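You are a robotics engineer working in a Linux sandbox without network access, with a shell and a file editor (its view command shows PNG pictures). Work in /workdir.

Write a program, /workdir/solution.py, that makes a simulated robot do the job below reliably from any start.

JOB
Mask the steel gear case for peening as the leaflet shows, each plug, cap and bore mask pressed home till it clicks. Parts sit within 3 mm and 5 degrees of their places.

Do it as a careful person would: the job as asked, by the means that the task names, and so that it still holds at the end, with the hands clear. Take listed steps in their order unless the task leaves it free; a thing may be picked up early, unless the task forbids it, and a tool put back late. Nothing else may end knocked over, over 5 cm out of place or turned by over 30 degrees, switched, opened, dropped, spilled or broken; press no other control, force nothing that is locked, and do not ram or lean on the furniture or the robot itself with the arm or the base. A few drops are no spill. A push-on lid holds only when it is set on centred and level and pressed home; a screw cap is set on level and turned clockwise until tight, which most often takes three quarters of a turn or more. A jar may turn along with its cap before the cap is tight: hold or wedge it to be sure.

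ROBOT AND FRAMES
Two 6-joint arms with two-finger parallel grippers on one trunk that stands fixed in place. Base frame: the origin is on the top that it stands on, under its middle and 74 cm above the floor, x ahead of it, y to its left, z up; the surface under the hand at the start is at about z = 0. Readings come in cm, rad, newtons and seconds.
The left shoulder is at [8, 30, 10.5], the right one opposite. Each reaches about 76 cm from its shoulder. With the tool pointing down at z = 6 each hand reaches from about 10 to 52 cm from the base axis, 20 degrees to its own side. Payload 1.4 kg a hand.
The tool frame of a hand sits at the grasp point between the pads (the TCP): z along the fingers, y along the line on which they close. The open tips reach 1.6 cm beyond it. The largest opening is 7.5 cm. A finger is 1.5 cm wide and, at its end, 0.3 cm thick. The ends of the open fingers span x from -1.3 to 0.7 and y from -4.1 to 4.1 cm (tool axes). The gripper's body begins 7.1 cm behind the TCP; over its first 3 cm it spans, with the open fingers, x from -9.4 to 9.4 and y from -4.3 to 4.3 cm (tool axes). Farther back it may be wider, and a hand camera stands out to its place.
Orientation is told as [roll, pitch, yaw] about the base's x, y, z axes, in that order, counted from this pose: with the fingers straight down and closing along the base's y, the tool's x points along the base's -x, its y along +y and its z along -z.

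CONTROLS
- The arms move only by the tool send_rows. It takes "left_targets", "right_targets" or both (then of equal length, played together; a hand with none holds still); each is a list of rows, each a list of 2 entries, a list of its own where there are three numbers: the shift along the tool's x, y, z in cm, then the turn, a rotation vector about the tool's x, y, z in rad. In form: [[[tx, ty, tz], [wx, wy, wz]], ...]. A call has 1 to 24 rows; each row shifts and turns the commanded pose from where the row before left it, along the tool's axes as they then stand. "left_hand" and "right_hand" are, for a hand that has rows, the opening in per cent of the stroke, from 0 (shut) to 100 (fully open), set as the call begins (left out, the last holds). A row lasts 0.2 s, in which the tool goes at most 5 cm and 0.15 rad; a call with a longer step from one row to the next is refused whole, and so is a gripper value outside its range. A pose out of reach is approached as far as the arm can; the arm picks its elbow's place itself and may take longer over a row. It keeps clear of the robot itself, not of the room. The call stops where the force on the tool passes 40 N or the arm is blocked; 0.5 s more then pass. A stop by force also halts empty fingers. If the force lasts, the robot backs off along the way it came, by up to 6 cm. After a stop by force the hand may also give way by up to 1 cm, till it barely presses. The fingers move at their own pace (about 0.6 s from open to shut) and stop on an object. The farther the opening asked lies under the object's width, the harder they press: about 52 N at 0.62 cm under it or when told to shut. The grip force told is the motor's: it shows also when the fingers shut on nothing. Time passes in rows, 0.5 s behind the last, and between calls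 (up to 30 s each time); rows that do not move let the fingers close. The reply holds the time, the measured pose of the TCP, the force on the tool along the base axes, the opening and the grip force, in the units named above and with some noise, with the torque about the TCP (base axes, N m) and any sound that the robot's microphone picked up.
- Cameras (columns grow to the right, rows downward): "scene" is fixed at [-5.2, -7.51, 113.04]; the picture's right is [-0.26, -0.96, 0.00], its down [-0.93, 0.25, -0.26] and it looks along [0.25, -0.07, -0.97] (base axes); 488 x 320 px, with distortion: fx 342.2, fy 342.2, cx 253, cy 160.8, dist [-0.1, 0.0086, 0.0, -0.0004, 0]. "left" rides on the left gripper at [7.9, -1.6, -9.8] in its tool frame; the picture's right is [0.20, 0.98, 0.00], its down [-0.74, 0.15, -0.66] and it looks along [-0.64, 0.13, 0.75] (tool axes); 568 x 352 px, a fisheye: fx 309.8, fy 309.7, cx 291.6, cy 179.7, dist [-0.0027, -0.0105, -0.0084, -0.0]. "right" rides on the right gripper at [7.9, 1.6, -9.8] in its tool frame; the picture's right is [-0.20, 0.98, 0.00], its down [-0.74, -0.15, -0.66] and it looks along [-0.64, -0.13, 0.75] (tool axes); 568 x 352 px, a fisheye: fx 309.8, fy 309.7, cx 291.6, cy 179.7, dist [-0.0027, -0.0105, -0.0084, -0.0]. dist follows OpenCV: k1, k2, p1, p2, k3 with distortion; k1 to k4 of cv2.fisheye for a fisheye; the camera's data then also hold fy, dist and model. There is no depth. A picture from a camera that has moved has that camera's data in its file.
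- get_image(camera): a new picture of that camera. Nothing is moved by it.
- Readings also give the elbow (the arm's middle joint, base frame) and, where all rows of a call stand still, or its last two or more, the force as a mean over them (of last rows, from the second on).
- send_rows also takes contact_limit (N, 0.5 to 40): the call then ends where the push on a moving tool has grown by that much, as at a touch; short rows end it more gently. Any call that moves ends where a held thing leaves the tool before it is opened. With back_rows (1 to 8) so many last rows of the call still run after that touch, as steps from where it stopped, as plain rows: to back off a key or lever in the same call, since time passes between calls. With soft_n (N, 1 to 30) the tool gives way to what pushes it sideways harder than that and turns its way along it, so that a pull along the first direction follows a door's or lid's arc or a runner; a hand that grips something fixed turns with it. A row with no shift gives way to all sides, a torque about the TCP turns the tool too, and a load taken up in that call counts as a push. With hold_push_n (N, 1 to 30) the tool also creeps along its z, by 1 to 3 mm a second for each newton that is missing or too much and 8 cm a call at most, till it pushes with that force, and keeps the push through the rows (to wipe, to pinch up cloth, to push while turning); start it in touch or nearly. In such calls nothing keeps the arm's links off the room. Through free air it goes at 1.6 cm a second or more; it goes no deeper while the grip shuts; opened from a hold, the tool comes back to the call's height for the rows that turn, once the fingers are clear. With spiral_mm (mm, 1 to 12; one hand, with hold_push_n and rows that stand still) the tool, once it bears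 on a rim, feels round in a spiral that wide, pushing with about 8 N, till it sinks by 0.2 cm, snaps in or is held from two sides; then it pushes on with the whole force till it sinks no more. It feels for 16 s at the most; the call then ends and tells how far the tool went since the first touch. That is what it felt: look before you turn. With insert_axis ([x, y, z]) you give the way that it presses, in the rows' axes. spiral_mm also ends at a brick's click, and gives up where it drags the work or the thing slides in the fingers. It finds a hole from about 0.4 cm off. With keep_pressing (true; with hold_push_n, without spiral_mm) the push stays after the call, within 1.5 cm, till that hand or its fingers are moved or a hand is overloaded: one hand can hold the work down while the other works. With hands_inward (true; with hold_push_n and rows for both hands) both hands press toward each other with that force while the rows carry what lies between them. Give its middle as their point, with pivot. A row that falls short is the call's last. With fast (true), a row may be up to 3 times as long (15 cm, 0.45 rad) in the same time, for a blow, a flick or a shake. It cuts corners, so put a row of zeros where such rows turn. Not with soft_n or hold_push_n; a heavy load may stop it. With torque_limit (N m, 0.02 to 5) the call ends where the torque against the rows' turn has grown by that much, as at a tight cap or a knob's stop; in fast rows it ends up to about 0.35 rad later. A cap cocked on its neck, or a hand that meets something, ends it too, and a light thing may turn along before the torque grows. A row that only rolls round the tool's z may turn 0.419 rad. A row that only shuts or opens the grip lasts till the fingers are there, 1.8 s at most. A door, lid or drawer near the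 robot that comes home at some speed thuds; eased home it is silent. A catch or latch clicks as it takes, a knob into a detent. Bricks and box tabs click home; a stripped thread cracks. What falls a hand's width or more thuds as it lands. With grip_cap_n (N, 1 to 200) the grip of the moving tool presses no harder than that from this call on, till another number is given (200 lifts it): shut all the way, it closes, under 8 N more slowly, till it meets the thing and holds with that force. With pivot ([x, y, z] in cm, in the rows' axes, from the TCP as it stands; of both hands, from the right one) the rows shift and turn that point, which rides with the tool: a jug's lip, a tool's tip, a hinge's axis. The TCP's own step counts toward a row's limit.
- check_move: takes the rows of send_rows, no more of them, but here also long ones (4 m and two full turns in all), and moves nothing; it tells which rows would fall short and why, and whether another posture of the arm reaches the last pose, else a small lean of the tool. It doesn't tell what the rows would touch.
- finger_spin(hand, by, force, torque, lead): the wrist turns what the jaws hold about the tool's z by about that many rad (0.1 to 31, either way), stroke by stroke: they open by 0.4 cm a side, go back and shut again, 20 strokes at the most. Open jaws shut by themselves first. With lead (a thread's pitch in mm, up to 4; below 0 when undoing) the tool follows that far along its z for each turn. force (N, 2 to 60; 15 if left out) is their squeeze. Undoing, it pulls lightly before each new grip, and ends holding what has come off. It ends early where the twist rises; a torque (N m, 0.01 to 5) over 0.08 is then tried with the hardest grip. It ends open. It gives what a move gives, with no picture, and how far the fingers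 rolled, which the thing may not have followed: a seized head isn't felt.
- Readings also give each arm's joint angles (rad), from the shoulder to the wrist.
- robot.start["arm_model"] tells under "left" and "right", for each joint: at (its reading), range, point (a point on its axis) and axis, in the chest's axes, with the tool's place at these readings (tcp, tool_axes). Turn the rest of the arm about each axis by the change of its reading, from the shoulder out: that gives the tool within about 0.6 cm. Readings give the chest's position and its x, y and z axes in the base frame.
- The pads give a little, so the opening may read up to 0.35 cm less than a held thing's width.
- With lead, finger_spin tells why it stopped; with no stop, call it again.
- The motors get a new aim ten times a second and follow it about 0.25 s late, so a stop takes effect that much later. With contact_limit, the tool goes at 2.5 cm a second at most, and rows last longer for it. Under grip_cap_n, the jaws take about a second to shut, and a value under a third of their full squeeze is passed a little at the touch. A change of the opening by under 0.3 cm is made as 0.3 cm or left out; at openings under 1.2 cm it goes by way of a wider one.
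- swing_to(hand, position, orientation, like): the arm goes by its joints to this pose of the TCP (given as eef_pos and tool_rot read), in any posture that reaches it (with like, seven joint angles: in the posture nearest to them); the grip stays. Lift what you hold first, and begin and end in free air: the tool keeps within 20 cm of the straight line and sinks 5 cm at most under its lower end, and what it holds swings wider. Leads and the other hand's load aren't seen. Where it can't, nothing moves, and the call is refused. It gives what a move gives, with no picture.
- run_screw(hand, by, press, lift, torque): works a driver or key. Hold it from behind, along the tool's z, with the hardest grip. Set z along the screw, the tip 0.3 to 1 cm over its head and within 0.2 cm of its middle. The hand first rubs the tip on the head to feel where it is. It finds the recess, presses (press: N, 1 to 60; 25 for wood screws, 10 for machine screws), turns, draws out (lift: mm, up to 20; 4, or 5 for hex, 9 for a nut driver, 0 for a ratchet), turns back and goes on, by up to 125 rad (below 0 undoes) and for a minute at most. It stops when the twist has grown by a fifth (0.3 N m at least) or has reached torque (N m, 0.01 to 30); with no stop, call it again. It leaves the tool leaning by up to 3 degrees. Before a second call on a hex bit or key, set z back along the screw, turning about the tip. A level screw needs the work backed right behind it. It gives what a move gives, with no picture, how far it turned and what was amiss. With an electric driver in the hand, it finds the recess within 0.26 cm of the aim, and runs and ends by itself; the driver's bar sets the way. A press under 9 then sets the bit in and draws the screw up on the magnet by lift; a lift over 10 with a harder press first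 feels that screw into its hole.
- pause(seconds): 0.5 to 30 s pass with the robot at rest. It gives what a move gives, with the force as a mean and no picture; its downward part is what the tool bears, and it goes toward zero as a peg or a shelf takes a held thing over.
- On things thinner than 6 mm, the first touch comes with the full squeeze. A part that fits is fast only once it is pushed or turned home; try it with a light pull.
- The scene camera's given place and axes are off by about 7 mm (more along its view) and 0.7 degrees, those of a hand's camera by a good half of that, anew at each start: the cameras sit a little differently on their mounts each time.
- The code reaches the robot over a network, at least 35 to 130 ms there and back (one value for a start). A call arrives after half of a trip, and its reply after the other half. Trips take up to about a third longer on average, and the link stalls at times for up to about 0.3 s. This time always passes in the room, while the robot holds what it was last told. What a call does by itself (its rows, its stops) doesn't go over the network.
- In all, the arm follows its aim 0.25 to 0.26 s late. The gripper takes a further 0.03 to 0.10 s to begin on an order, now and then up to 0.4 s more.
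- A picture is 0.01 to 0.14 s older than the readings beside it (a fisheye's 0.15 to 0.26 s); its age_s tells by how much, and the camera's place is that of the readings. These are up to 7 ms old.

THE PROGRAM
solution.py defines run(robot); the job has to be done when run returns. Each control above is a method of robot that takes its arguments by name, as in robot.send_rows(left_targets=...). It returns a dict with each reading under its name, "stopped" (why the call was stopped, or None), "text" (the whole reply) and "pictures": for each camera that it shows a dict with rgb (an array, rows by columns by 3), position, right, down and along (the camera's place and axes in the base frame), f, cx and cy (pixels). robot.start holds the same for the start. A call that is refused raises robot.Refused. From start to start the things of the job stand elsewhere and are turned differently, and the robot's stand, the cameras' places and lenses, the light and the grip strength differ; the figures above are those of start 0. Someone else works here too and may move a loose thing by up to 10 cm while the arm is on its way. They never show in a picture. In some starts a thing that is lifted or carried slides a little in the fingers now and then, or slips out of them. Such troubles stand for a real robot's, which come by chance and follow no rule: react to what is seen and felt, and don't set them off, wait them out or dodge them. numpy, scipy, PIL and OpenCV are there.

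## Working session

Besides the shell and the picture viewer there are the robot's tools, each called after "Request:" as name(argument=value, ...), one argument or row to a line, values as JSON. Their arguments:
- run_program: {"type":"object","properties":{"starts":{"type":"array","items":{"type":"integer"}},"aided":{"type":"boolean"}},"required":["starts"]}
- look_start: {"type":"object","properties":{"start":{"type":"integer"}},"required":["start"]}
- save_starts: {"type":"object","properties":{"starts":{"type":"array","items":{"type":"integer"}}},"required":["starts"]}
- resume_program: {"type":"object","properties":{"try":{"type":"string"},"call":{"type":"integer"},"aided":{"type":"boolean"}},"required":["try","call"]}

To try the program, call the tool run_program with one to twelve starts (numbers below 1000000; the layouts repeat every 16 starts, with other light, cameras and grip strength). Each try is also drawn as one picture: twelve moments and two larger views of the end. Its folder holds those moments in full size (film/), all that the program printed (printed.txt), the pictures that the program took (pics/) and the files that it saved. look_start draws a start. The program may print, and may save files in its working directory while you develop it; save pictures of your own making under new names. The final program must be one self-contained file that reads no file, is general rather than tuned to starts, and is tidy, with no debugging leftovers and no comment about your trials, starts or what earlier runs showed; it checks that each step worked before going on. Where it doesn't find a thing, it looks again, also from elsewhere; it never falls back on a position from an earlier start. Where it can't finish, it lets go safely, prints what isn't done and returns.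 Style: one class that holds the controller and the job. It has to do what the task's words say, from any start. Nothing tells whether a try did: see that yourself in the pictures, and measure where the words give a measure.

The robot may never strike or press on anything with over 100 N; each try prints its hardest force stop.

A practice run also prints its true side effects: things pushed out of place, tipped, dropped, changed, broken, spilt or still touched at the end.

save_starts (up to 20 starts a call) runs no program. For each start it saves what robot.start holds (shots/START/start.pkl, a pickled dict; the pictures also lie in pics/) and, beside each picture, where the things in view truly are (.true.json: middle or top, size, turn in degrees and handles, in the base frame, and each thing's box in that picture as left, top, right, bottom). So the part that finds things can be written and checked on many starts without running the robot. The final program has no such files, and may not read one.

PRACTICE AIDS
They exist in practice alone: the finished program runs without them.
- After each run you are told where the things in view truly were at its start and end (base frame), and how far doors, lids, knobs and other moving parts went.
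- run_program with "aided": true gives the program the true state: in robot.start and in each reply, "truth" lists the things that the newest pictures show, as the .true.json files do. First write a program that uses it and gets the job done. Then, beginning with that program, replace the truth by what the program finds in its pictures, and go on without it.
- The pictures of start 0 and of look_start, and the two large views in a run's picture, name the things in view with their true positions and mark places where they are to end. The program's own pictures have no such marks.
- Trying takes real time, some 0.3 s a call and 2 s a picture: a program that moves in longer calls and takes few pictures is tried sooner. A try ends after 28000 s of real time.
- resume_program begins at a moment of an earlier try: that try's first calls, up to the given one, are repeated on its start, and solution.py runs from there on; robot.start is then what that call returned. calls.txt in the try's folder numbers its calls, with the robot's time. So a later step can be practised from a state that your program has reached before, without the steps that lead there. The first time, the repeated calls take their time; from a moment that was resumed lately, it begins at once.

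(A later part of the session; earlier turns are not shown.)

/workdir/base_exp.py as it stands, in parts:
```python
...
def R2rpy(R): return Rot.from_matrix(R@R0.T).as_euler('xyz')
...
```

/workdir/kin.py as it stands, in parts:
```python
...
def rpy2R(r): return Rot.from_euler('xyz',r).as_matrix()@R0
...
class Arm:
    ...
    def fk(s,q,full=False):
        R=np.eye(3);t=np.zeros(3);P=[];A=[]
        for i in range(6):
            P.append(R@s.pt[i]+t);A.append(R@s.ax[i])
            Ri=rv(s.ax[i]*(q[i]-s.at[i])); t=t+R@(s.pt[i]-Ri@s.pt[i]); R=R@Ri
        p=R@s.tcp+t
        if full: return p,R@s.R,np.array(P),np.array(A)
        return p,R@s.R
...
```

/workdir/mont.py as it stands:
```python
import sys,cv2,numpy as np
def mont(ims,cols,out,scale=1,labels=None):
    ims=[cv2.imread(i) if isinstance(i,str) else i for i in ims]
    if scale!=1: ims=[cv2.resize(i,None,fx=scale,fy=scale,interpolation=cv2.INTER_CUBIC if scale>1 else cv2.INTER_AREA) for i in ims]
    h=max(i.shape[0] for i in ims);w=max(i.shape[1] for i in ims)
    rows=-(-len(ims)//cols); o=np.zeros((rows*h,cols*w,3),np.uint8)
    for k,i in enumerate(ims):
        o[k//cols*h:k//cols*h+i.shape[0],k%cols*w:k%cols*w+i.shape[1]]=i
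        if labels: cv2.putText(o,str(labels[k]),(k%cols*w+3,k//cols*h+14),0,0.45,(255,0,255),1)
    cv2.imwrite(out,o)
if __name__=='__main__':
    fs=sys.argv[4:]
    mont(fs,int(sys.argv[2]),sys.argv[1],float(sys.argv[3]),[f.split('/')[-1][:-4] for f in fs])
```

View /workdir/tmp/a.png

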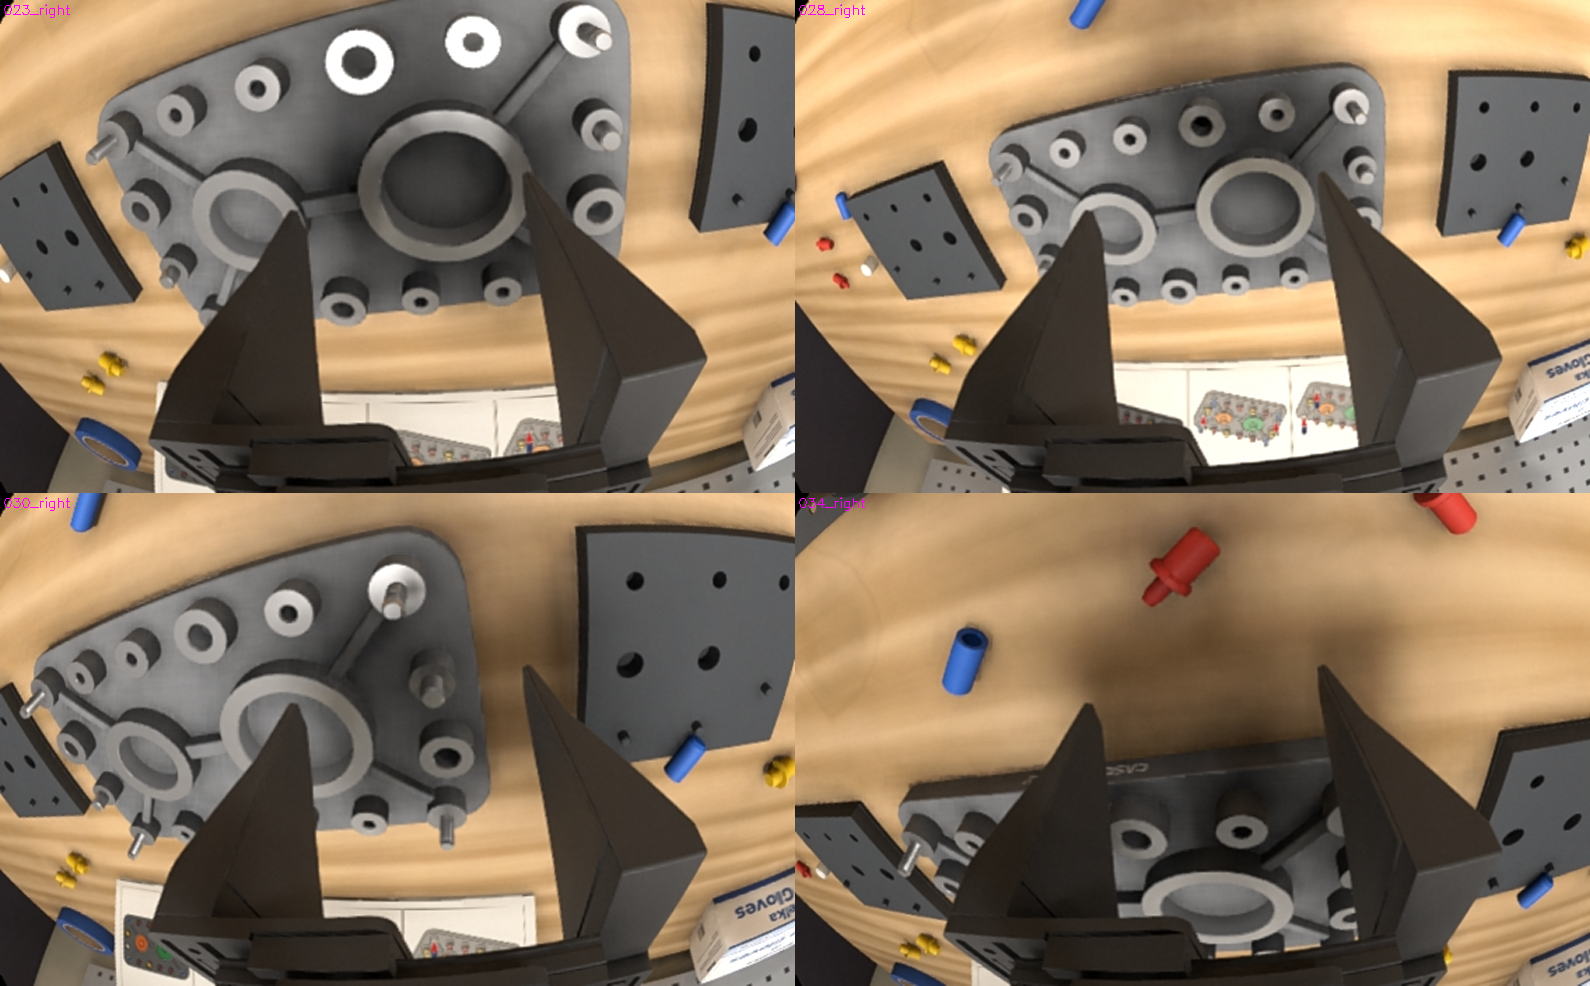

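View /workdir/tmp/b.png

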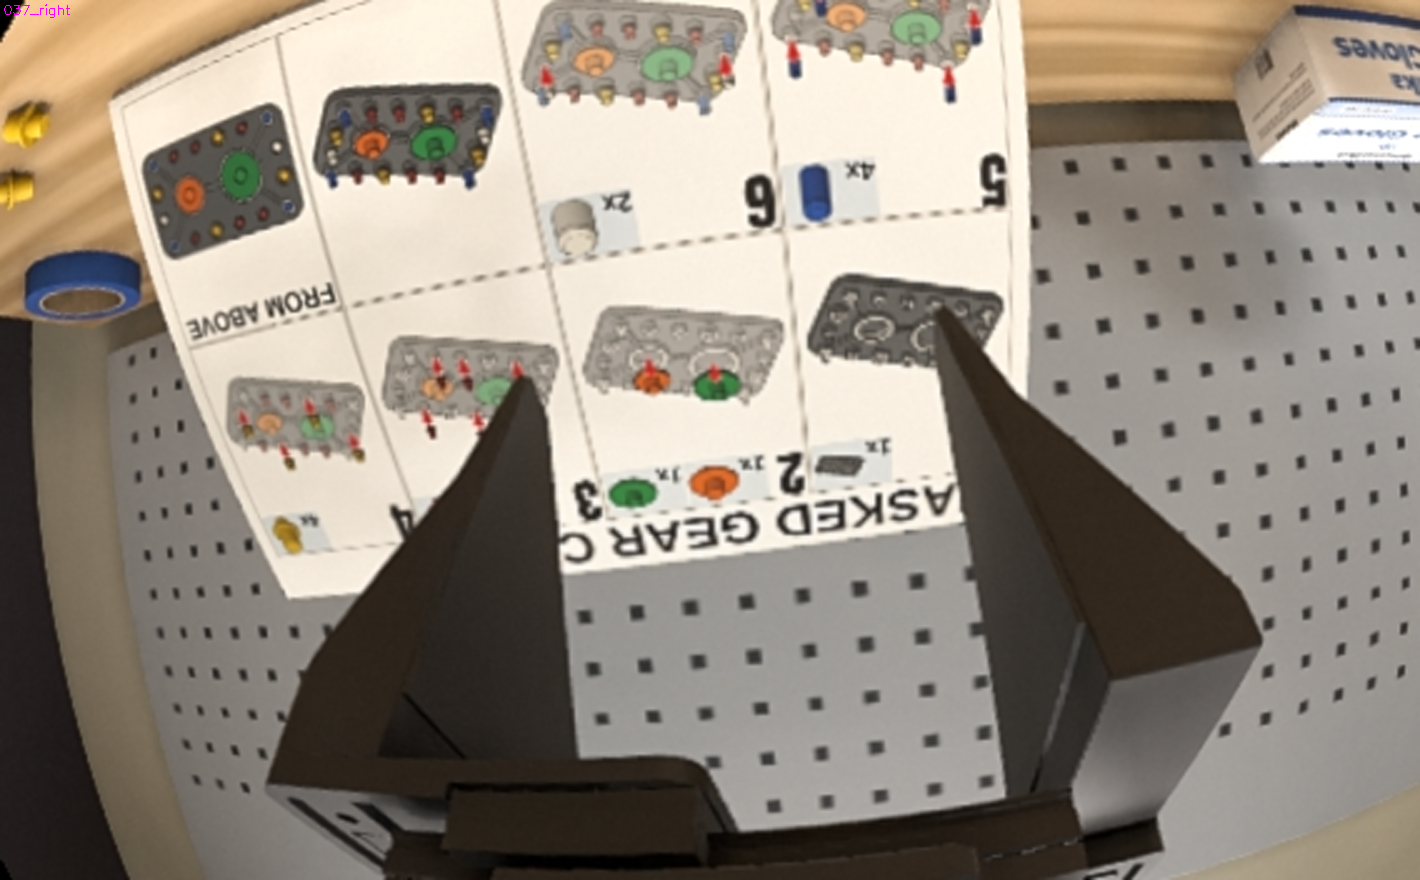

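View /workdir/runs/003_start0/film.png

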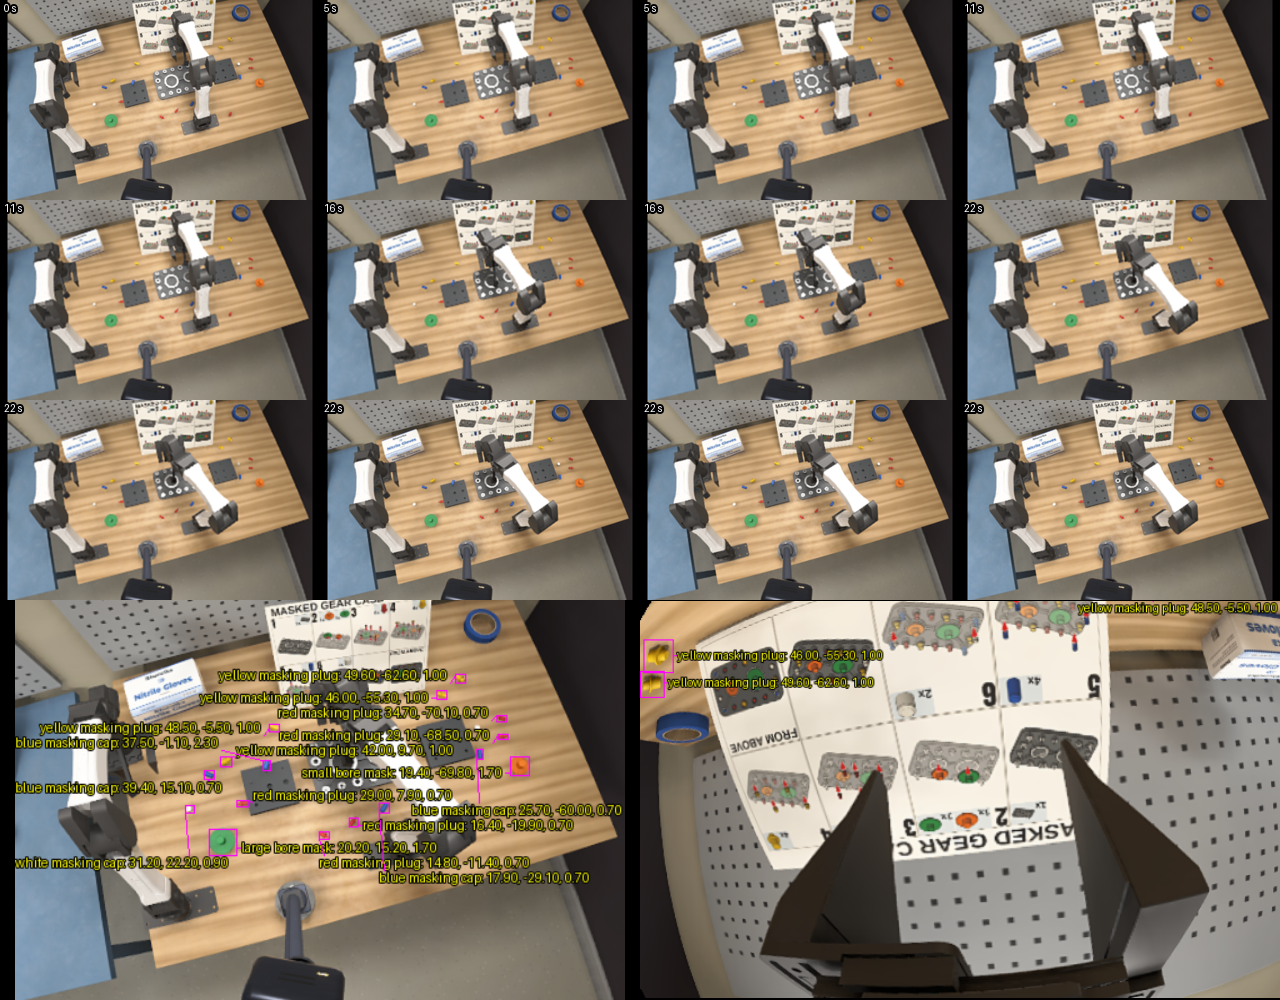

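```bash
cd /workdir; python3 - <<'E'
import json,glob
import numpy as np
for s in range(16):
    seen={}
    for c in ['scene','left','right']:
        t=json.load(open(f'/workdir/shots/{s}/pics/000_{c}.true.json'))['things']
        for x in t: seen[(x['name'],tuple(x.get('centre',x.get('top',[0,0,0]))))]=x
    out=[]
    for (n,c),x in seen.items():
        r=min(np.hypot(c[0]-6,c[1]-30),np.hypot(c[0]-6,c[1]+30))
        std={'red':97,'yel':103,'blu':90,'lar':0,'sma':0}.get(n[:3])
        if std is None or abs(x['tilt']-std)>2 or r>50 or r<17 or (c[2]>1.2 and std): out.append(f"{n[:6]}{list(c)} t{x['tilt']} r{r:.0f}"+(str(x['size']) if std is None and n[:3]!='whi' else ''))
    print(s,len(seen),'; '.join(out))
E
cat base_exp.py > solution.py; cat >> solution.py <<'E'
def run(robot):
    def sw(h,p,R):
        try: r=robot.swing_to(hand=h,position=list(map(float,p)),orientation=list(map(float,R2rpy(R))))
        except robot.Refused as e: print('refused',h,p,e); return
        print(h,r[h+'_eef_pos'],r[h+'_tool_rot'],r[h+'_joint angles'],r['stopped']); return r
    def frame(z,x):
        z=np.array(z,float);z/=np.linalg.norm(z);x=np.array(x,float);x-=z*(x@z);x/=np.linalg.norm(x)
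        return np.array([x,np.cross(z,x),z]).T
    def pic(c):
        r=robot.get_image(camera=c); print([ (t['name'][:8]) for t in r['truth']] if isinstance(r['truth'],list) else r['truth']); return r
    sw('right',[30,-12,18],frame([0,1,0.5],[0,0,-1])) 
    sw('left',[30,2,14],frame([0,0,-1],[-1,0,0]))
    pic('right')
    sw('right',[30,-12,20],frame([0,1,-0.5],[0,0,-1])) 
    pic('right');pic('scene')
    sw('right',[30,-12,14],frame([0,1,-0.8],[0,-1,-1])) 
    pic('right')
    robot.send_rows(left_targets=[Z]*4,left_hand=0)
    pic('right');pic('left')
    sw('left',[30,2,14],frame([0,0,-1],[0,1,0]))
    pic('right')
    robot.send_rows(left_targets=[Z]*4,left_hand=20)
    pic('right');pic('left')
    sw('right',[30,-6,12],frame([0,1,-0.8],[0,-1,-1])) 
    pic('right')
    sw('left',[30,2,14],frame([0,0,-1],[-1,0,0]))
    pic('right')
E
```

```text
0 16 red ma[16.4, -19.9, 0.7] t97 r14; yellow[49.6, -62.6, 1.0] t103 r54; blue m[37.5, -1.1, 2.3] t90 r43; blue m[17.9, -29.1, 0.7] t90 r12
1 16 red ma[10.9, -41.9, 0.7] t97 r13; red ma[16.4, -34.6, 0.7] t97 r11; yellow[47.6, -0.8, 1.0] t103 r51; blue m[19.5, -24.5, 0.7] t90 r15
2 16 red ma[52.8, -61.2, 0.7] t97 r56; red ma[15.8, -27.7, 0.7] t97 r10; yellow[43.6, -66.8, 1.0] t103 r53; blue m[29.9, -45.0, 1.4] t47 r28
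3 16 yellow[16.3, -19.8, 1.0] t103 r14; yellow[46.6, -65.3, 1.0] t103 r54; white [20.4, -63.4, 0.7] t90 r36
4 16 red ma[18.0, -18.6, 0.7] t97 r17; yellow[16.6, 28.2, 1.0] t103 r11; blue m[37.7, 14.8, 2.3] t90 r35; blue m[21.8, -29.1, 0.7] t90 r16; blue m[19.6, -25.1, 0.7] t90 r14
5 16 small [35.0, -75.9, 1.7] t0 r54; red ma[12.1, -43.7, 0.7] t97 r15; blue m[31.9, -45.4, 2.2] t90 r30
6 16 yellow[18.0, 21.1, 1.0] t103 r15; white [32.4, -9.2, 0.7] t90 r34; white [15.4, -31.8, 0.9] t0 r10; leafle[56.1, -33.9, 13.3] t0 r50[42.0, 19.3, 26.5]; steel [27.5, -26.0, 2.5] t0 r22[27.2, 16.8, 5.0]
7 16 small [44.5, -65.4, 1.7] t0 r52; red ma[18.2, -29.6, 0.7] t97 r12; yellow[13.7, -17.3, 1.0] t103 r15; yellow[18.2, -41.7, 1.0] t103 r17; yellow[37.2, -69.6, 1.0] t103 r50; blue m[26.7, -57.1, 2.3] t90 r34
8 16 small [41.2, -67.5, 1.7] t0 r51; yellow[15.9, -30.1, 1.0] t103 r10; yellow[20.6, -38.5, 1.0] t103 r17
9 16 small [51.8, -59.1, 1.7] t0 r54; red ma[15.3, -27.4, 0.7] t97 r10; white [41.2, -1.6, 0.9] t0 r45
10 16 red ma[18.8, 19.7, 0.7] t97 r16; yellow[14.2, -23.4, 1.0] t103 r11; blue m[22.8, 31.2, 0.7] t90 r17
11 16 red ma[49.6, -1.8, 0.7] t97 r52; blue m[17.9, 18.7, 0.7] t90 r16; white [40.9, 46.6, 0.9] t0 r39; white [33.9, -32.7, 0.9] t0 r28
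12 16 small [17.0, -24.2, 1.7] t0 r12; white [33.0, -67.2, 0.9] t0 r46; steel [32.5, -21.0, 2.5] t0 r28[27.2, 16.8, 5.0]
13 16 yellow[14.0, -34.2, 1.0] t103 r9; yellow[18.1, -40.3, 1.0] t103 r16; blue m[21.1, 13.7, 2.3] t90 r22
14 16 red ma[10.7, 14.1, 0.7] t97 r17; red ma[10.9, -15.3, 0.7] t97 r15; yellow[43.6, -74.0, 1.0] t103 r58; yellow[16.9, -42.5, 1.0] t103 r17; blue m[20.6, -22.5, 0.7] t90 r16
15 16 yellow[15.6, -34.1, 1.0] t103 r10; white [24.6, 8.4, 0.9] t0 r29; white [42.6, -56.7, 0.9] t0 r45
```

Request:
run_program(
  starts=[4],
  aided=true,
)

```text
start 4: the program ran to its end; ended at 10 s after 20 calls; force stops 0; side effects: none; picture: runs/004_start4/film.png
truly, at the start (base frame, cm): large bore mask middle [46.0, 20.8, 1.7], turned -26.0 degrees; small bore mask middle [20.0, -62.5, 1.7], turned 13.0 degrees; red masking plug middle [18.0, -18.6, 0.7], turned 140.0 degrees; red masking plug middle [45.7, -3.3, 0.7], turned 38.0 degrees; red masking plug middle [31.1, 24.8, 0.7], turned 162.0 degrees; red masking plug middle [45.1, -49.0, 0.7], turned -134.0 degrees; red masking plug middle [46.4, -27.6, 0.7], turned -16.0 degrees; red masking plug middle [25.2, -33.6, 0.7], turned -121.0 degrees; yellow masking plug middle [17.7, 10.2, 1.0], turned 32.0 degrees; yellow masking plug middle [16.6, 28.2, 1.0], turned 62.0 degrees; yellow masking plug middle [46.4, -15.5, 1.0], turned 52.0 degrees; yellow masking plug middle [17.0, -55.1, 1.0], turned -76.0 degrees; blue masking cap middle [42.9, 9.9, 0.7], turned -8.0 degrees; blue masking cap middle [37.7, 14.8, 2.3], turned 142.0 degrees; blue masking cap middle [21.8, -29.1, 0.7], turned -162.0 degrees; blue masking cap middle [19.6, -25.1, 0.7], turned 19.0 degrees
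truly, at the end (base frame, cm): large bore mask middle [46.0, 20.8, 1.7], turned -26.0 degrees; small bore mask middle [20.0, -62.5, 1.7], turned 13.0 degrees; red masking plug middle [18.0, -18.6, 0.7], turned 140.0 degrees; red masking plug middle [45.7, -3.3, 0.7], turned 38.0 degrees; red masking plug middle [31.1, 24.8, 0.7], turned 162.0 degrees; red masking plug middle [45.1, -49.0, 0.7], turned -134.0 degrees; red masking plug middle [25.2, -33.6, 0.7], turned -121.0 degrees; yellow masking plug middle [17.7, 10.2, 1.0], turned 32.0 degrees; yellow masking plug middle [16.6, 28.2, 1.0], turned 62.0 degrees; yellow masking plug middle [46.4, -15.5, 1.0], turned 52.0 degrees; yellow masking plug middle [17.0, -55.1, 1.0], turned -76.0 degrees; blue masking cap middle [42.9, 9.9, 0.7], turned -8.0 degrees; blue masking cap middle [37.7, 14.8, 2.3], turned 142.0 degrees; blue masking cap middle [21.8, -29.1, 0.7], turned -162.0 degrees; blue masking cap middle [19.6, -25.1, 0.7], turned 19.0 degrees; white masking cap middle [20.8, 3.9, 0.9], turned -19.0 degrees
 m', 'yellow m', 'yellow m', 'yellow m', 'blue mas', 'blue mas', 'blue mas', 'blue mas']
right [30.18, -12.12, 20.07] [0.002, -1.101, 1.565] [0.206, -0.202, 0.0, 1.934, 1.021, 0.511, -1.129] None
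['large bo', 'small bo', 'red mask', 'red mask', 'red mask', 'red mask', 'red mask', 'yellow m', 'yellow m', 'yellow m', 'yellow m', 'blue mas', 'blue mas', 'blue mas', 'blue mas', 'white ma']
['large bo', 'small bo', 'red mask', 'red mask', 'red mask', 'red mask', 'yellow m', 'yellow m', 'yellow m', 'blue mas', 'blue mas', 'blue mas', 'blue mas', 'white ma', 'white ma', 'mask hol']
right [30.07, -12.03, 14.37] [-0.014, -0.904, 1.579] [0.309, -0.183, 0.0, 2.053, 0.894, 0.73, -1.093] None
['large bo', 'small bo', 'red mask', 'red mask', 'red mask', 'red mask', 'yellow m', 'yellow m', 'yellow m', 'blue mas', 'blue mas', 'blue mas', 'blue mas', 'white ma', 'white ma', 'steel ge']
['large bo', 'small bo', 'red mask', 'red mask', 'red mask', 'red mask', 'yellow m', 'yellow m', 'yellow m', 'blue mas', 'blue mas', 'blue mas', 'blue mas', 'white ma', 'white ma', 'steel ge']
['large bo', 'small bo', 'red mask', 'red mask', 'red mask', 'red mask', 'red mask', 'red mask', 'yellow m', 'yellow m', 'yellow m', 'blue mas', 'blue mas', 'blue mas', 'blue mas', 'white ma']
left [29.98, 2.24, 14.14] [0.0, -0.003, -1.562] [0.929, 0.529, 0.0, 1.087, 1.524, 1.569, -0.634] None
['large bo', 'small bo', 'red mask', 'red mask', 'red mask', 'red mask', 'red mask', 'red mask', 'yellow m', 'yellow m', 'yellow m', 'blue mas', 'blue mas', 'blue mas', 'blue mas', 'white ma']
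['large bo', 'small bo', 'red mask', 'red mask', 'red mask', 'red mask', 'red mask', 'red mask', 'yellow m', 'yellow m', 'yellow m', 'blue mas', 'blue mas', 'blue mas', 'blue mas', 'white ma']
['large bo', 'small bo', 'red mask', 'red mask', 'red mask', 'red mask', 'yellow m', 'yellow m', 'yellow m', 'yellow m', 'blue mas', 'blue mas', 'blue mas', 'blue mas', 'white ma', 'white ma']
refused right [30, -6, 12] it found no way there; nothing moved
['large bo', 'small bo', 'red mask', 'red mask', 'red mask', 'red mask', 'yellow m', 'yellow m', 'yellow m', 'yellow m', 'blue mas', 'blue mas', 'blue mas', 'blue mas', 'white ma', 'white ma']
left [29.98, 1.88, 13.7] [0.003, 0.005, -0.007] [0.782, 0.527, 0.0, 1.108, 1.511, 1.571, 0.775] None
['large bo', 'small bo', 'red mask', 'red mask', 'red mask', 'red mask', 'yellow m', 'yellow m', 'yellow m', 'yellow m', 'blue mas', 'blue mas', 'blue mas', 'blue mas', 'white ma', 'white ma']
```

```bash
cd /workdir; P=runs/004_start4/pics; ls $P/*.png; python3 mont.py tmp/a.png 3 1 $(ls $P/*.png | tail -n +4); python3 - <<'E'
import json
for s in (6,12):
  for c in ['scene','left','right']:
    for x in json.load(open(f'/workdir/shots/{s}/pics/000_{c}.true.json'))['things']:
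        if x['name'][:3] in('ste','lea','mas'): print(x)
E
```

```text
runs/004_start4/pics/000_left.png
runs/004_start4/pics/000_right.png
runs/004_start4/pics/000_scene.png
runs/004_start4/pics/003_right.png
runs/004_start4/pics/005_right.png
runs/004_start4/pics/006_scene.png
runs/004_start4/pics/008_right.png
runs/004_start4/pics/010_right.png
runs/004_start4/pics/011_left.png
runs/004_start4/pics/013_right.png
runs/004_start4/pics/016_right.png
runs/004_start4/pics/017_left.png
runs/004_start4/pics/019_right.png
runs/004_start4/pics/021_right.png
{'name': 'leaflet', 'centre': [56.1, -33.9, 13.3], 'size': [42.0, 19.3, 26.5], 'yaw': -81.0, 'tilt': 0, 'foot_top_z': [0.0, 26.5], 'box': [294, 61, 437, 203]}
{'name': 'steel gear case', 'centre': [27.5, -26.0, 2.5], 'size': [27.2, 16.8, 5.0], 'yaw': -90.0, 'tilt': 0, 'foot_top_z': [0.0, 5.0], 'box': [250, 133, 316, 204]}
{'name': 'leaflet', 'centre': [56.1, -33.9, 13.3], 'size': [42.0, 19.3, 26.5], 'yaw': -81.0, 'tilt': 0, 'foot_top_z': [0.0, 26.5], 'box': [-46, 103, -3, 203]}
{'name': 'steel gear case', 'centre': [27.5, -26.0, 2.5], 'size': [27.2, 16.8, 5.0], 'yaw': -90.0, 'tilt': 0, 'foot_top_z': [0.0, 5.0]}
{'name': 'leaflet', 'centre': [56.1, -33.9, 13.3], 'size': [42.0, 19.3, 26.5], 'yaw': -81.0, 'tilt': 0, 'foot_top_z': [0.0, 26.5], 'box': [65, 105, 625, 489]}
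{'name': 'steel gear case', 'centre': [27.5, -26.0, 2.5], 'size': [27.2, 16.8, 5.0], 'yaw': -90.0, 'tilt': 0, 'foot_top_z': [0.0, 5.0], 'box': [3, -116, 574, 100]}
{'name': 'steel gear case', 'centre': [32.5, -21.0, 2.5], 'size': [27.2, 16.8, 5.0], 'yaw': -90.0, 'tilt': 0, 'foot_top_z': [0.0, 5.0], 'box': [233, 145, 309, 195]}
{'name': 'steel gear case', 'centre': [32.5, -21.0, 2.5], 'size': [27.2, 16.8, 5.0], 'yaw': -90.0, 'tilt': 0, 'foot_top_z': [0.0, 5.0], 'box': [-37, 52, -23, 85]}
{'name': 'steel gear case', 'centre': [32.5, -21.0, 2.5], 'size': [27.2, 16.8, 5.0], 'yaw': -90.0, 'tilt': 0, 'foot_top_z': [0.0, 5.0], 'box': [121, -148, 616, 133]}
```

View /workdir/tmp/a.png

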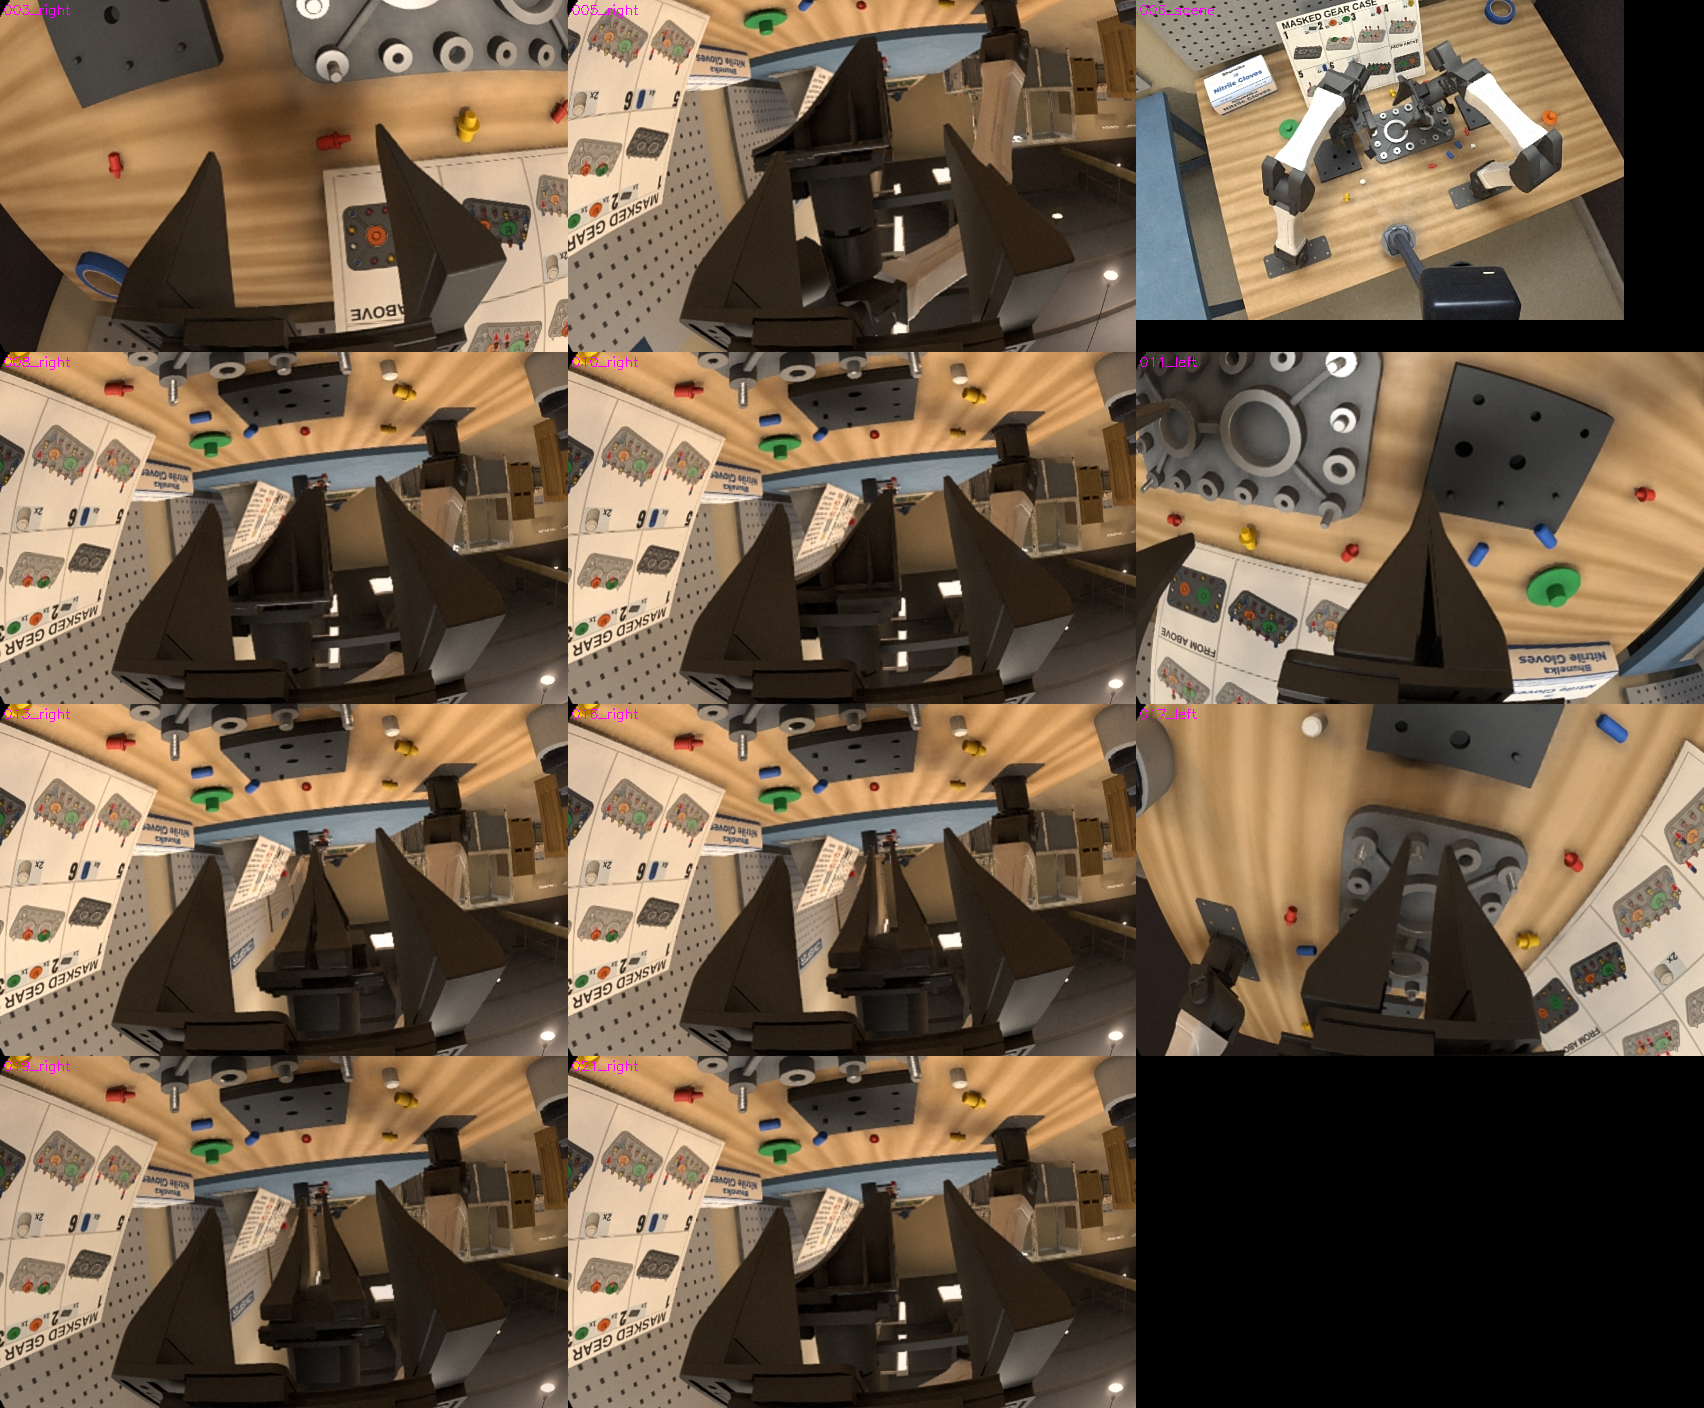

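```bash
cd /workdir; P=runs/004_start4/pics; python3 - <<'E'
import cv2,numpy as np
from mont import mont
P='runs/004_start4/pics/'
def g(f,x0,y0,x1,y1):
    im=cv2.imread(P+f)[y0:y1,x0:x1].astype(float)/255
    return (im**0.5*255).astype(np.uint8)[::-1,::-1]
mont([g('005_right.png',170,20,400,330),g('019_right.png',200,100,430,352)],2,'tmp/a.png',3)
E
cat $P/005_right.json; head -c 500 runs/004_start4/printed.txt
```

```text
{"position": [28.55, -24.43, 17.36], "right": [-0.978, 0.0988, 0.1835], "down": [0.154, -0.2507, 0.9557], "along": [0.1404, 0.963, 0.2299], "f": 309.8, "cx": 291.6, "cy": 179.7, "fy": 309.7, "dist": [-0.0027, -0.0105, -0.0084, -0.0], "model": "fisheye", "age_s": 0.206}refused right [30, -12, 18] it found no way there; nothing moved
left [29.78, 1.93, 14.18] [-0.011, 0.0, -0.005] [0.78, 0.508, 0.0, 1.117, 1.51, 1.562, 0.775] None
['large bo', 'small bo', 'red mask', 'red mask', 'red mask', 'red mask', 'red mask', 'red mask', 'yellow m', 'yellow m', 'yellow m', 'yellow m', 'blue mas', 'blue mas', 'blue mas', 'blue mas']
right [30.18, -12.12, 20.07] [0.002, -1.101, 1.565] [0.206, -0.202, 0.0, 1.934, 1.021, 0.511, -1.129] None
['large bo', 'small bo', 'red mask',
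```

View /workdir/tmp/a.png

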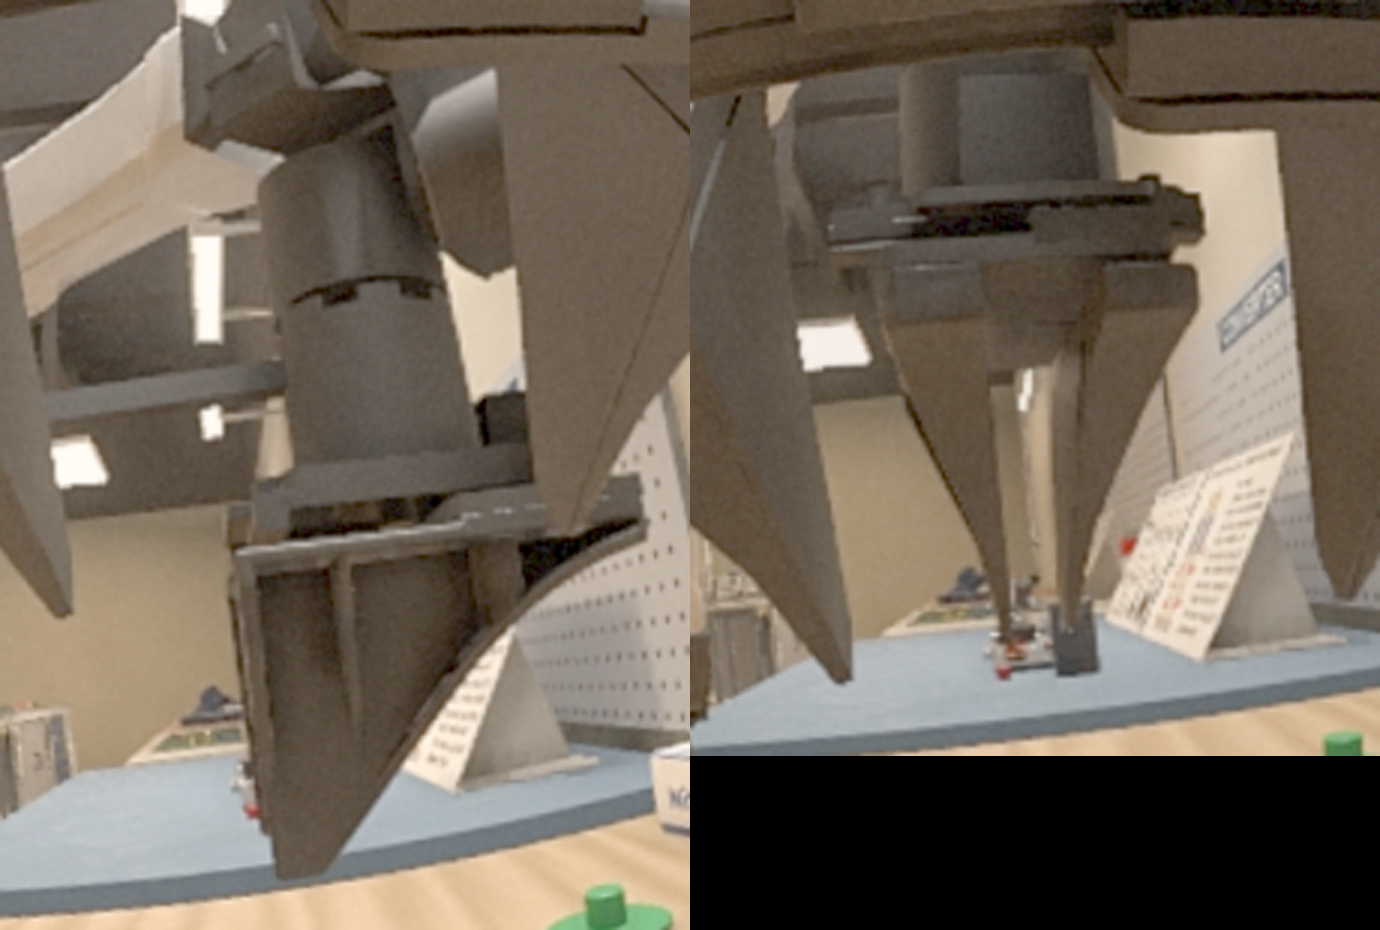

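```bash
cd /workdir; cat > cam.py <<'E'
import json,cv2,numpy as np
from scipy.spatial.transform import Rotation as Rot
class Cam:
    def __init__(s,d):
        s.p=np.array(d['position'],float); s.R=Rot.from_matrix(np.array([d['right'],d['down'],d['along']],float).T).as_matrix()
        s.f=np.array([d['f'],d.get('fy',d['f'])]); s.c=np.array([d['cx'],d['cy']]); s.k=np.array(d['dist'],float); s.fish=d['model']=='fisheye'; s.rgb=d.get('rgb')
    def projc(s,X):
        if s.fish:
            r=np.hypot(X[...,0],X[...,1])+1e-12; t=np.arctan2(r,X[...,2]); t2=t*t; k=s.k
            td=t*(1+t2*(k[0]+t2*(k[1]+t2*(k[2]+t2*k[3]))))
            return X[...,:2]*(td/r)[...,None]*s.f+s.c
        x=X[...,0]/X[...,2];y=X[...,1]/X[...,2];r2=x*x+y*y;k=s.k
        g=1+r2*(k[0]+r2*(k[1]+r2*k[4]))
        return np.stack([x*g+2*k[2]*x*y+k[3]*(r2+2*x*x),y*g+k[2]*(r2+2*y*y)+2*k[3]*x*y],-1)*s.f+s.c
    def proj(s,X): return s.projc((np.asarray(X,float)-s.p)@s.R)
    def rayc(s,uv):
        uv=np.asarray(uv,float); K=np.array([[s.f[0],0,s.c[0]],[0,s.f[1],s.c[1]],[0,0,1]])
        if s.fish:
            m=(uv-s.c)/s.f; td=np.linalg.norm(m,axis=-1)+1e-12; t=td.copy(); k=s.k
            for i in range(12):
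                t2=t*t; t=td/(1+t2*(k[0]+t2*(k[1]+t2*(k[2]+t2*k[3]))))
            return np.concatenate([m*(np.sin(t)/td)[...,None],np.cos(t)[...,None]],-1)
        n=cv2.undistortPoints(uv.reshape(-1,1,2),K,s.k).reshape(uv.shape)
        d=np.concatenate([n,np.ones(n.shape[:-1]+(1,))],-1); return d/np.linalg.norm(d,axis=-1,keepdims=True)
    def ray(s,uv): return s.rayc(uv)@s.R.T
    def plane(s,uv,z=0,n=(0,0,1)):
        d=s.ray(uv); n=np.array(n,float); return s.p+d*((z-s.p@n)/(d@n))[...,None]
def load(f):
    f=f[:-4] if f.endswith('.png') else f
    d=json.load(open(f+'.json')); d['rgb']=cv2.imread(f+'.png')[...,::-1].copy(); return Cam(d)
E
python3 - <<'E'
from cam import *
from kin import *
np.set_printoptions(precision=2,suppress=True)
c=load('runs/004_start4/pics/005_right')
p=np.array([29.78,1.93,14.18]);R=rpy2R([-0.011,0,-0.005])
pts=np.array([(277,877),(325,875),(400,750),(480,650),(560,575),(645,530),(640,478),(240,552),(255,700),(285,470),(470,450)])
uv=np.array([400,330])-1-(pts+0.5)/3+0.5
print((c.plane(uv,1.93-3.9,(0,1,0))-p)@R)
E
```

```text
[[  0.98  -3.89   1.71]
 [ -0.16  -3.88   1.88]
 [ -2.52  -3.9   -0.81]
 [ -4.97  -3.91  -2.82]
 [ -7.46  -3.91  -4.25]
 [-10.15  -3.9   -4.94]
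 [-10.37  -3.92  -6.34]
 [  0.42  -3.97  -6.27]
 [  0.69  -3.93  -2.67]
 [ -1.02  -3.98  -8.12]
 [ -5.81  -3.96  -7.87]]
```

```bash
cd /workdir; cat > aik.py <<'E'
import numpy as np
from scipy.spatial.transform import Rotation as Rot
# analytic ik, vectorised. side=+1 left, -1 right.  returns pitch-convention joints
import pickle
from kin import *
s=pickle.load(open('shots/0/start.pkl','rb'))
for h in ('left','right'):
    a=Arm(s,h)
    q=np.array([0,0,np.pi/2,np.pi/2,np.pi/2,0])
    p,R,P,A=a.fk(q,True)
    np.set_printoptions(precision=3,suppress=True)
    print(h,p,R,P,A,sep='\n')
E
python3 aik.py
```

```text
left
[28.095 29.999 18.858]
[[-1. -0. -0.]
 [-0.  1.  0.]
 [ 0.  0. -1.]]
[[ 6.    30.     6.4  ]
 [ 8.    29.994 10.49 ]
 [ 7.995 30.001 36.894]
 [32.501 29.992 42.89 ]
 [36.447 29.998 35.49 ]
 [32.501 29.995 31.958]]
[[ 0.  0. -1.]
 [-0.  1.  0.]
 [-0.  1.  0.]
 [-0.  1.  0.]
 [ 1.  0. -0.]
 [ 0. -0.  1.]]
right
[ 28.099 -30.003  18.866]
[[-1. -0.  0.]
 [-0.  1. -0.]
 [-0. -0. -1.]]
[[  6.    -30.      6.4  ]
 [  8.    -29.997  10.49 ]
 [  8.    -30.     36.89 ]
 [ 32.498 -29.999  42.896]
 [ 36.447 -30.002  35.488]
 [ 32.501 -30.     31.963]]
[[ 0.  0.  1.]
 [-0.  1.  0.]
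 [-0.  1.  0.]
 [-0.  1.  0.]
 [-1. -0.  0.]
 [ 0. -0. -1.]]
```

```bash
cd /workdir; cat > aik.py <<'E'
import numpy as np
from scipy.spatial.transform import Rotation as Rot
LO=np.array([-2.58,-1.536,0.45,-1.536,0.035,-2.059]);HI=np.array([2.58,2.059,3.054,1.536,3.107,2.059])
def ik(side,p,R):
    """side +1 left, -1 right -> joints (...,6), wrist, j4 point, elbow"""
    x,z=R[...,0],R[...,2]
    W=p-16.63*z-4.4*x
    dx,dy=W[...,0]-6,W[...,1]-30*side
    az=np.arctan2(dy,dx);c,s=np.cos(az),np.sin(az)
    zr=z[...,0]*c+z[...,1]*s; zt=-z[...,0]*s+z[...,1]*c
    phi=np.arctan2(zr,-z[...,2])
    r4=np.hypot(dx,dy)-2-7.4*np.sin(phi); h4=W[...,2]-10.49+7.4*np.cos(phi)
    d=np.hypot(r4,h4);L1,L2=26.4,25.224
    ce=(d*d-L1*L1-L2*L2)/(2*L1*L2); e=np.arccos(np.clip(ce,-1,1))
    q2=np.arctan2(r4,h4)-np.arctan2(L2*np.sin(e),L1+L2*np.cos(e))
    q3=np.where(ce>1,1-ce,e+0.2402)
    q4=np.pi-phi-q2-q3
    q5=np.pi/2+np.arcsin(np.clip(zt,-1,1))
    x0=np.stack([-np.cos(phi)*c,-np.cos(phi)*s,-np.sin(phi)],-1)
    q6=np.arctan2((np.cross(x0,x)*z).sum(-1),(x0*x).sum(-1))
    return np.stack([az*-side,q2,q3,q4,q5,q6],-1)
def margin(side,p,R):
    q=ik(side,p,R); return np.minimum(q-LO,HI-q).min(-1)
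if __name__=='__main__':
    from kin import *
    np.set_printoptions(precision=3,suppress=True,linewidth=150)
    print(ik(-1,np.array([30.18,-12.12,20.07]),rpy2R([0.002,-1.101,1.565])),[0.206,-0.202,1.934,1.021,0.511,-1.129])
    print(ik(1,np.array([29.98,2.24,14.14]),rpy2R([0,-0.003,-1.562])),[0.929,0.529,1.087,1.524,1.569,-0.634])
    print(ik(-1,np.array([40.01,-21.7,21.82]),rpy2R([0.009,-0.899,0.004])),[0.33,-0.283,1.915,0.637,1.815,0.208])
    body=np.array([[x,y,z] for x,z in[(0.7,-6),(-9.4,-5.2),(-9.4,-7.5),(-7.5,-20),(-1,-20)] for y in(-4.3,4.3)]+[[9.4,y,z] for y in(-3,3) for z in(-8,-11.5)])
    N=400000;rng=np.random.default_rng(0)
    for name,sg,th in[('+',1,0),('+',1,-20),('-',-1,35)]:
      for phi in (90,-90,60,-60,120,-120):
        t=np.radians(th);u=np.array([-sg*np.cos(t),0,sg*np.sin(t)])
        e1=np.array([0,1.,0]);e2=np.cross(u,e1)
        yB=np.cos(np.radians(phi))*e1+np.sin(np.radians(phi))*e2
        Rrel=np.array([np.cross(yB,u),yB,u]).T
        RA=Rot.random(N,random_state=1).as_matrix();RB=RA@Rrel
        p=np.c_[rng.uniform(18,38,N),rng.uniform(-15,15,N),rng.uniform(6,14,N)]
        pA=p-RA[:,:,2];pB=p-2.5*RB[:,:,2]
        m=np.minimum(margin(1,pA,RA),margin(-1,pB,RB))
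        zmin=np.minimum((pA[:,2:3]+RA[:,2,:]@body.T).min(1),(pB[:,2:3]+RB[:,2,:]@body.T).min(1))
        m[zmin<7]=-9;i=m.argmax()
        print(name,th,phi,round(m[i],2),p[i],'zA',RA[i,:,2],'zB',RB[i,:,2],'n',(m>0.2).sum())
E
python3 aik.py
```

```text
[ 0.206 -0.202  1.933  1.022  2.63  -1.131] [0.206, -0.202, 1.934, 1.021, 0.511, -1.129]
[0.929 0.53  1.085 1.524 1.569 0.633] [0.929, 0.529, 1.087, 1.524, 1.569, -0.634]
[ 0.329 -0.285  1.915  0.637  1.327  0.206] [0.33, -0.283, 1.915, 0.637, 1.815, 0.208]
+ 0 90 0.77 [37.59  13.105 10.233] zA [ 0.195 -0.518 -0.833] zB [ 0.549  0.761 -0.345] n 1162
+ 0 -90 0.64 [19.578  0.291 13.109] zA [-0.396 -0.673 -0.625] zB [ 0.667  0.257 -0.699] n 747
+ 0 60 0.86 [35.357 11.007 13.755] zA [ 0.237 -0.672 -0.701] zB [ 0.789  0.554 -0.264] n 938
+ 0 -60 0.74 [30.143 -0.073 13.301] zA [-0.089 -0.738 -0.669] zB [ 0.817  0.331 -0.473] n 1424
+ 0 120 0.76 [37.062 14.968 13.944] zA [ 0.354 -0.689 -0.633] zB [ 0.802  0.572 -0.174] n 782
+ 0 -120 0.65 [19.572 -1.79  13.575] zA [-0.396 -0.673 -0.625] zB [ 0.667  0.257 -0.699] n 165
+ -20 90 0.68 [28.517 12.351 12.547] zA [ 0.045 -0.761 -0.647] zB [ 0.521  0.778 -0.351] n 498
+ -20 -90 0.56 [18.244  3.628 13.081] zA [-0.433 -0.706 -0.56 ] zB [ 0.617  0.552 -0.561] n 293
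+ -20 60 0.67 [37.208  7.176 12.737] zA [-0.031 -0.769 -0.639] zB [ 0.51   0.76  -0.404] n 339
+ -20 -60 0.65 [30.292 10.419 11.991] zA [-0.035 -0.729 -0.684] zB [ 0.467  0.8   -0.377] n 595
+ -20 120 0.61 [33.844  8.995 13.742] zA [ 0.089 -0.771 -0.63 ] zB [ 0.585  0.755 -0.298] n 425
+ -20 -120 0.53 [18.202  1.347 12.604] zA [-0.445 -0.717 -0.537] zB [ 0.785  0.365 -0.5  ] n 34
- 35 90 0.51 [22.037 13.37  11.856] zA [ 0.016 -0.694 -0.72 ] zB [-0.267  0.955 -0.129] n 283
- 35 -90 0.75 [34.575  8.798  9.669] zA [-0.016 -0.755 -0.655] zB [ 0.216  0.95  -0.225] n 1041
- 35 60 0.39 [31.136 -6.137 13.438] zA [ 0.73  -0.607 -0.313] zB [-0.267  0.854 -0.446] n 46
- 35 -60 0.69 [32.906 10.39  13.144] zA [ 0.223 -0.821 -0.526] zB [ 0.188  0.937 -0.293] n 819
- 35 120 0.65 [34.978  9.738 12.28 ] zA [ 0.114 -0.712 -0.692] zB [ 0.059  0.983 -0.173] n 592
- 35 -120 0.76 [30.614 13.967 12.936] zA [ 0.196 -0.771 -0.606] zB [ 0.014  0.962 -0.272] n 887
```

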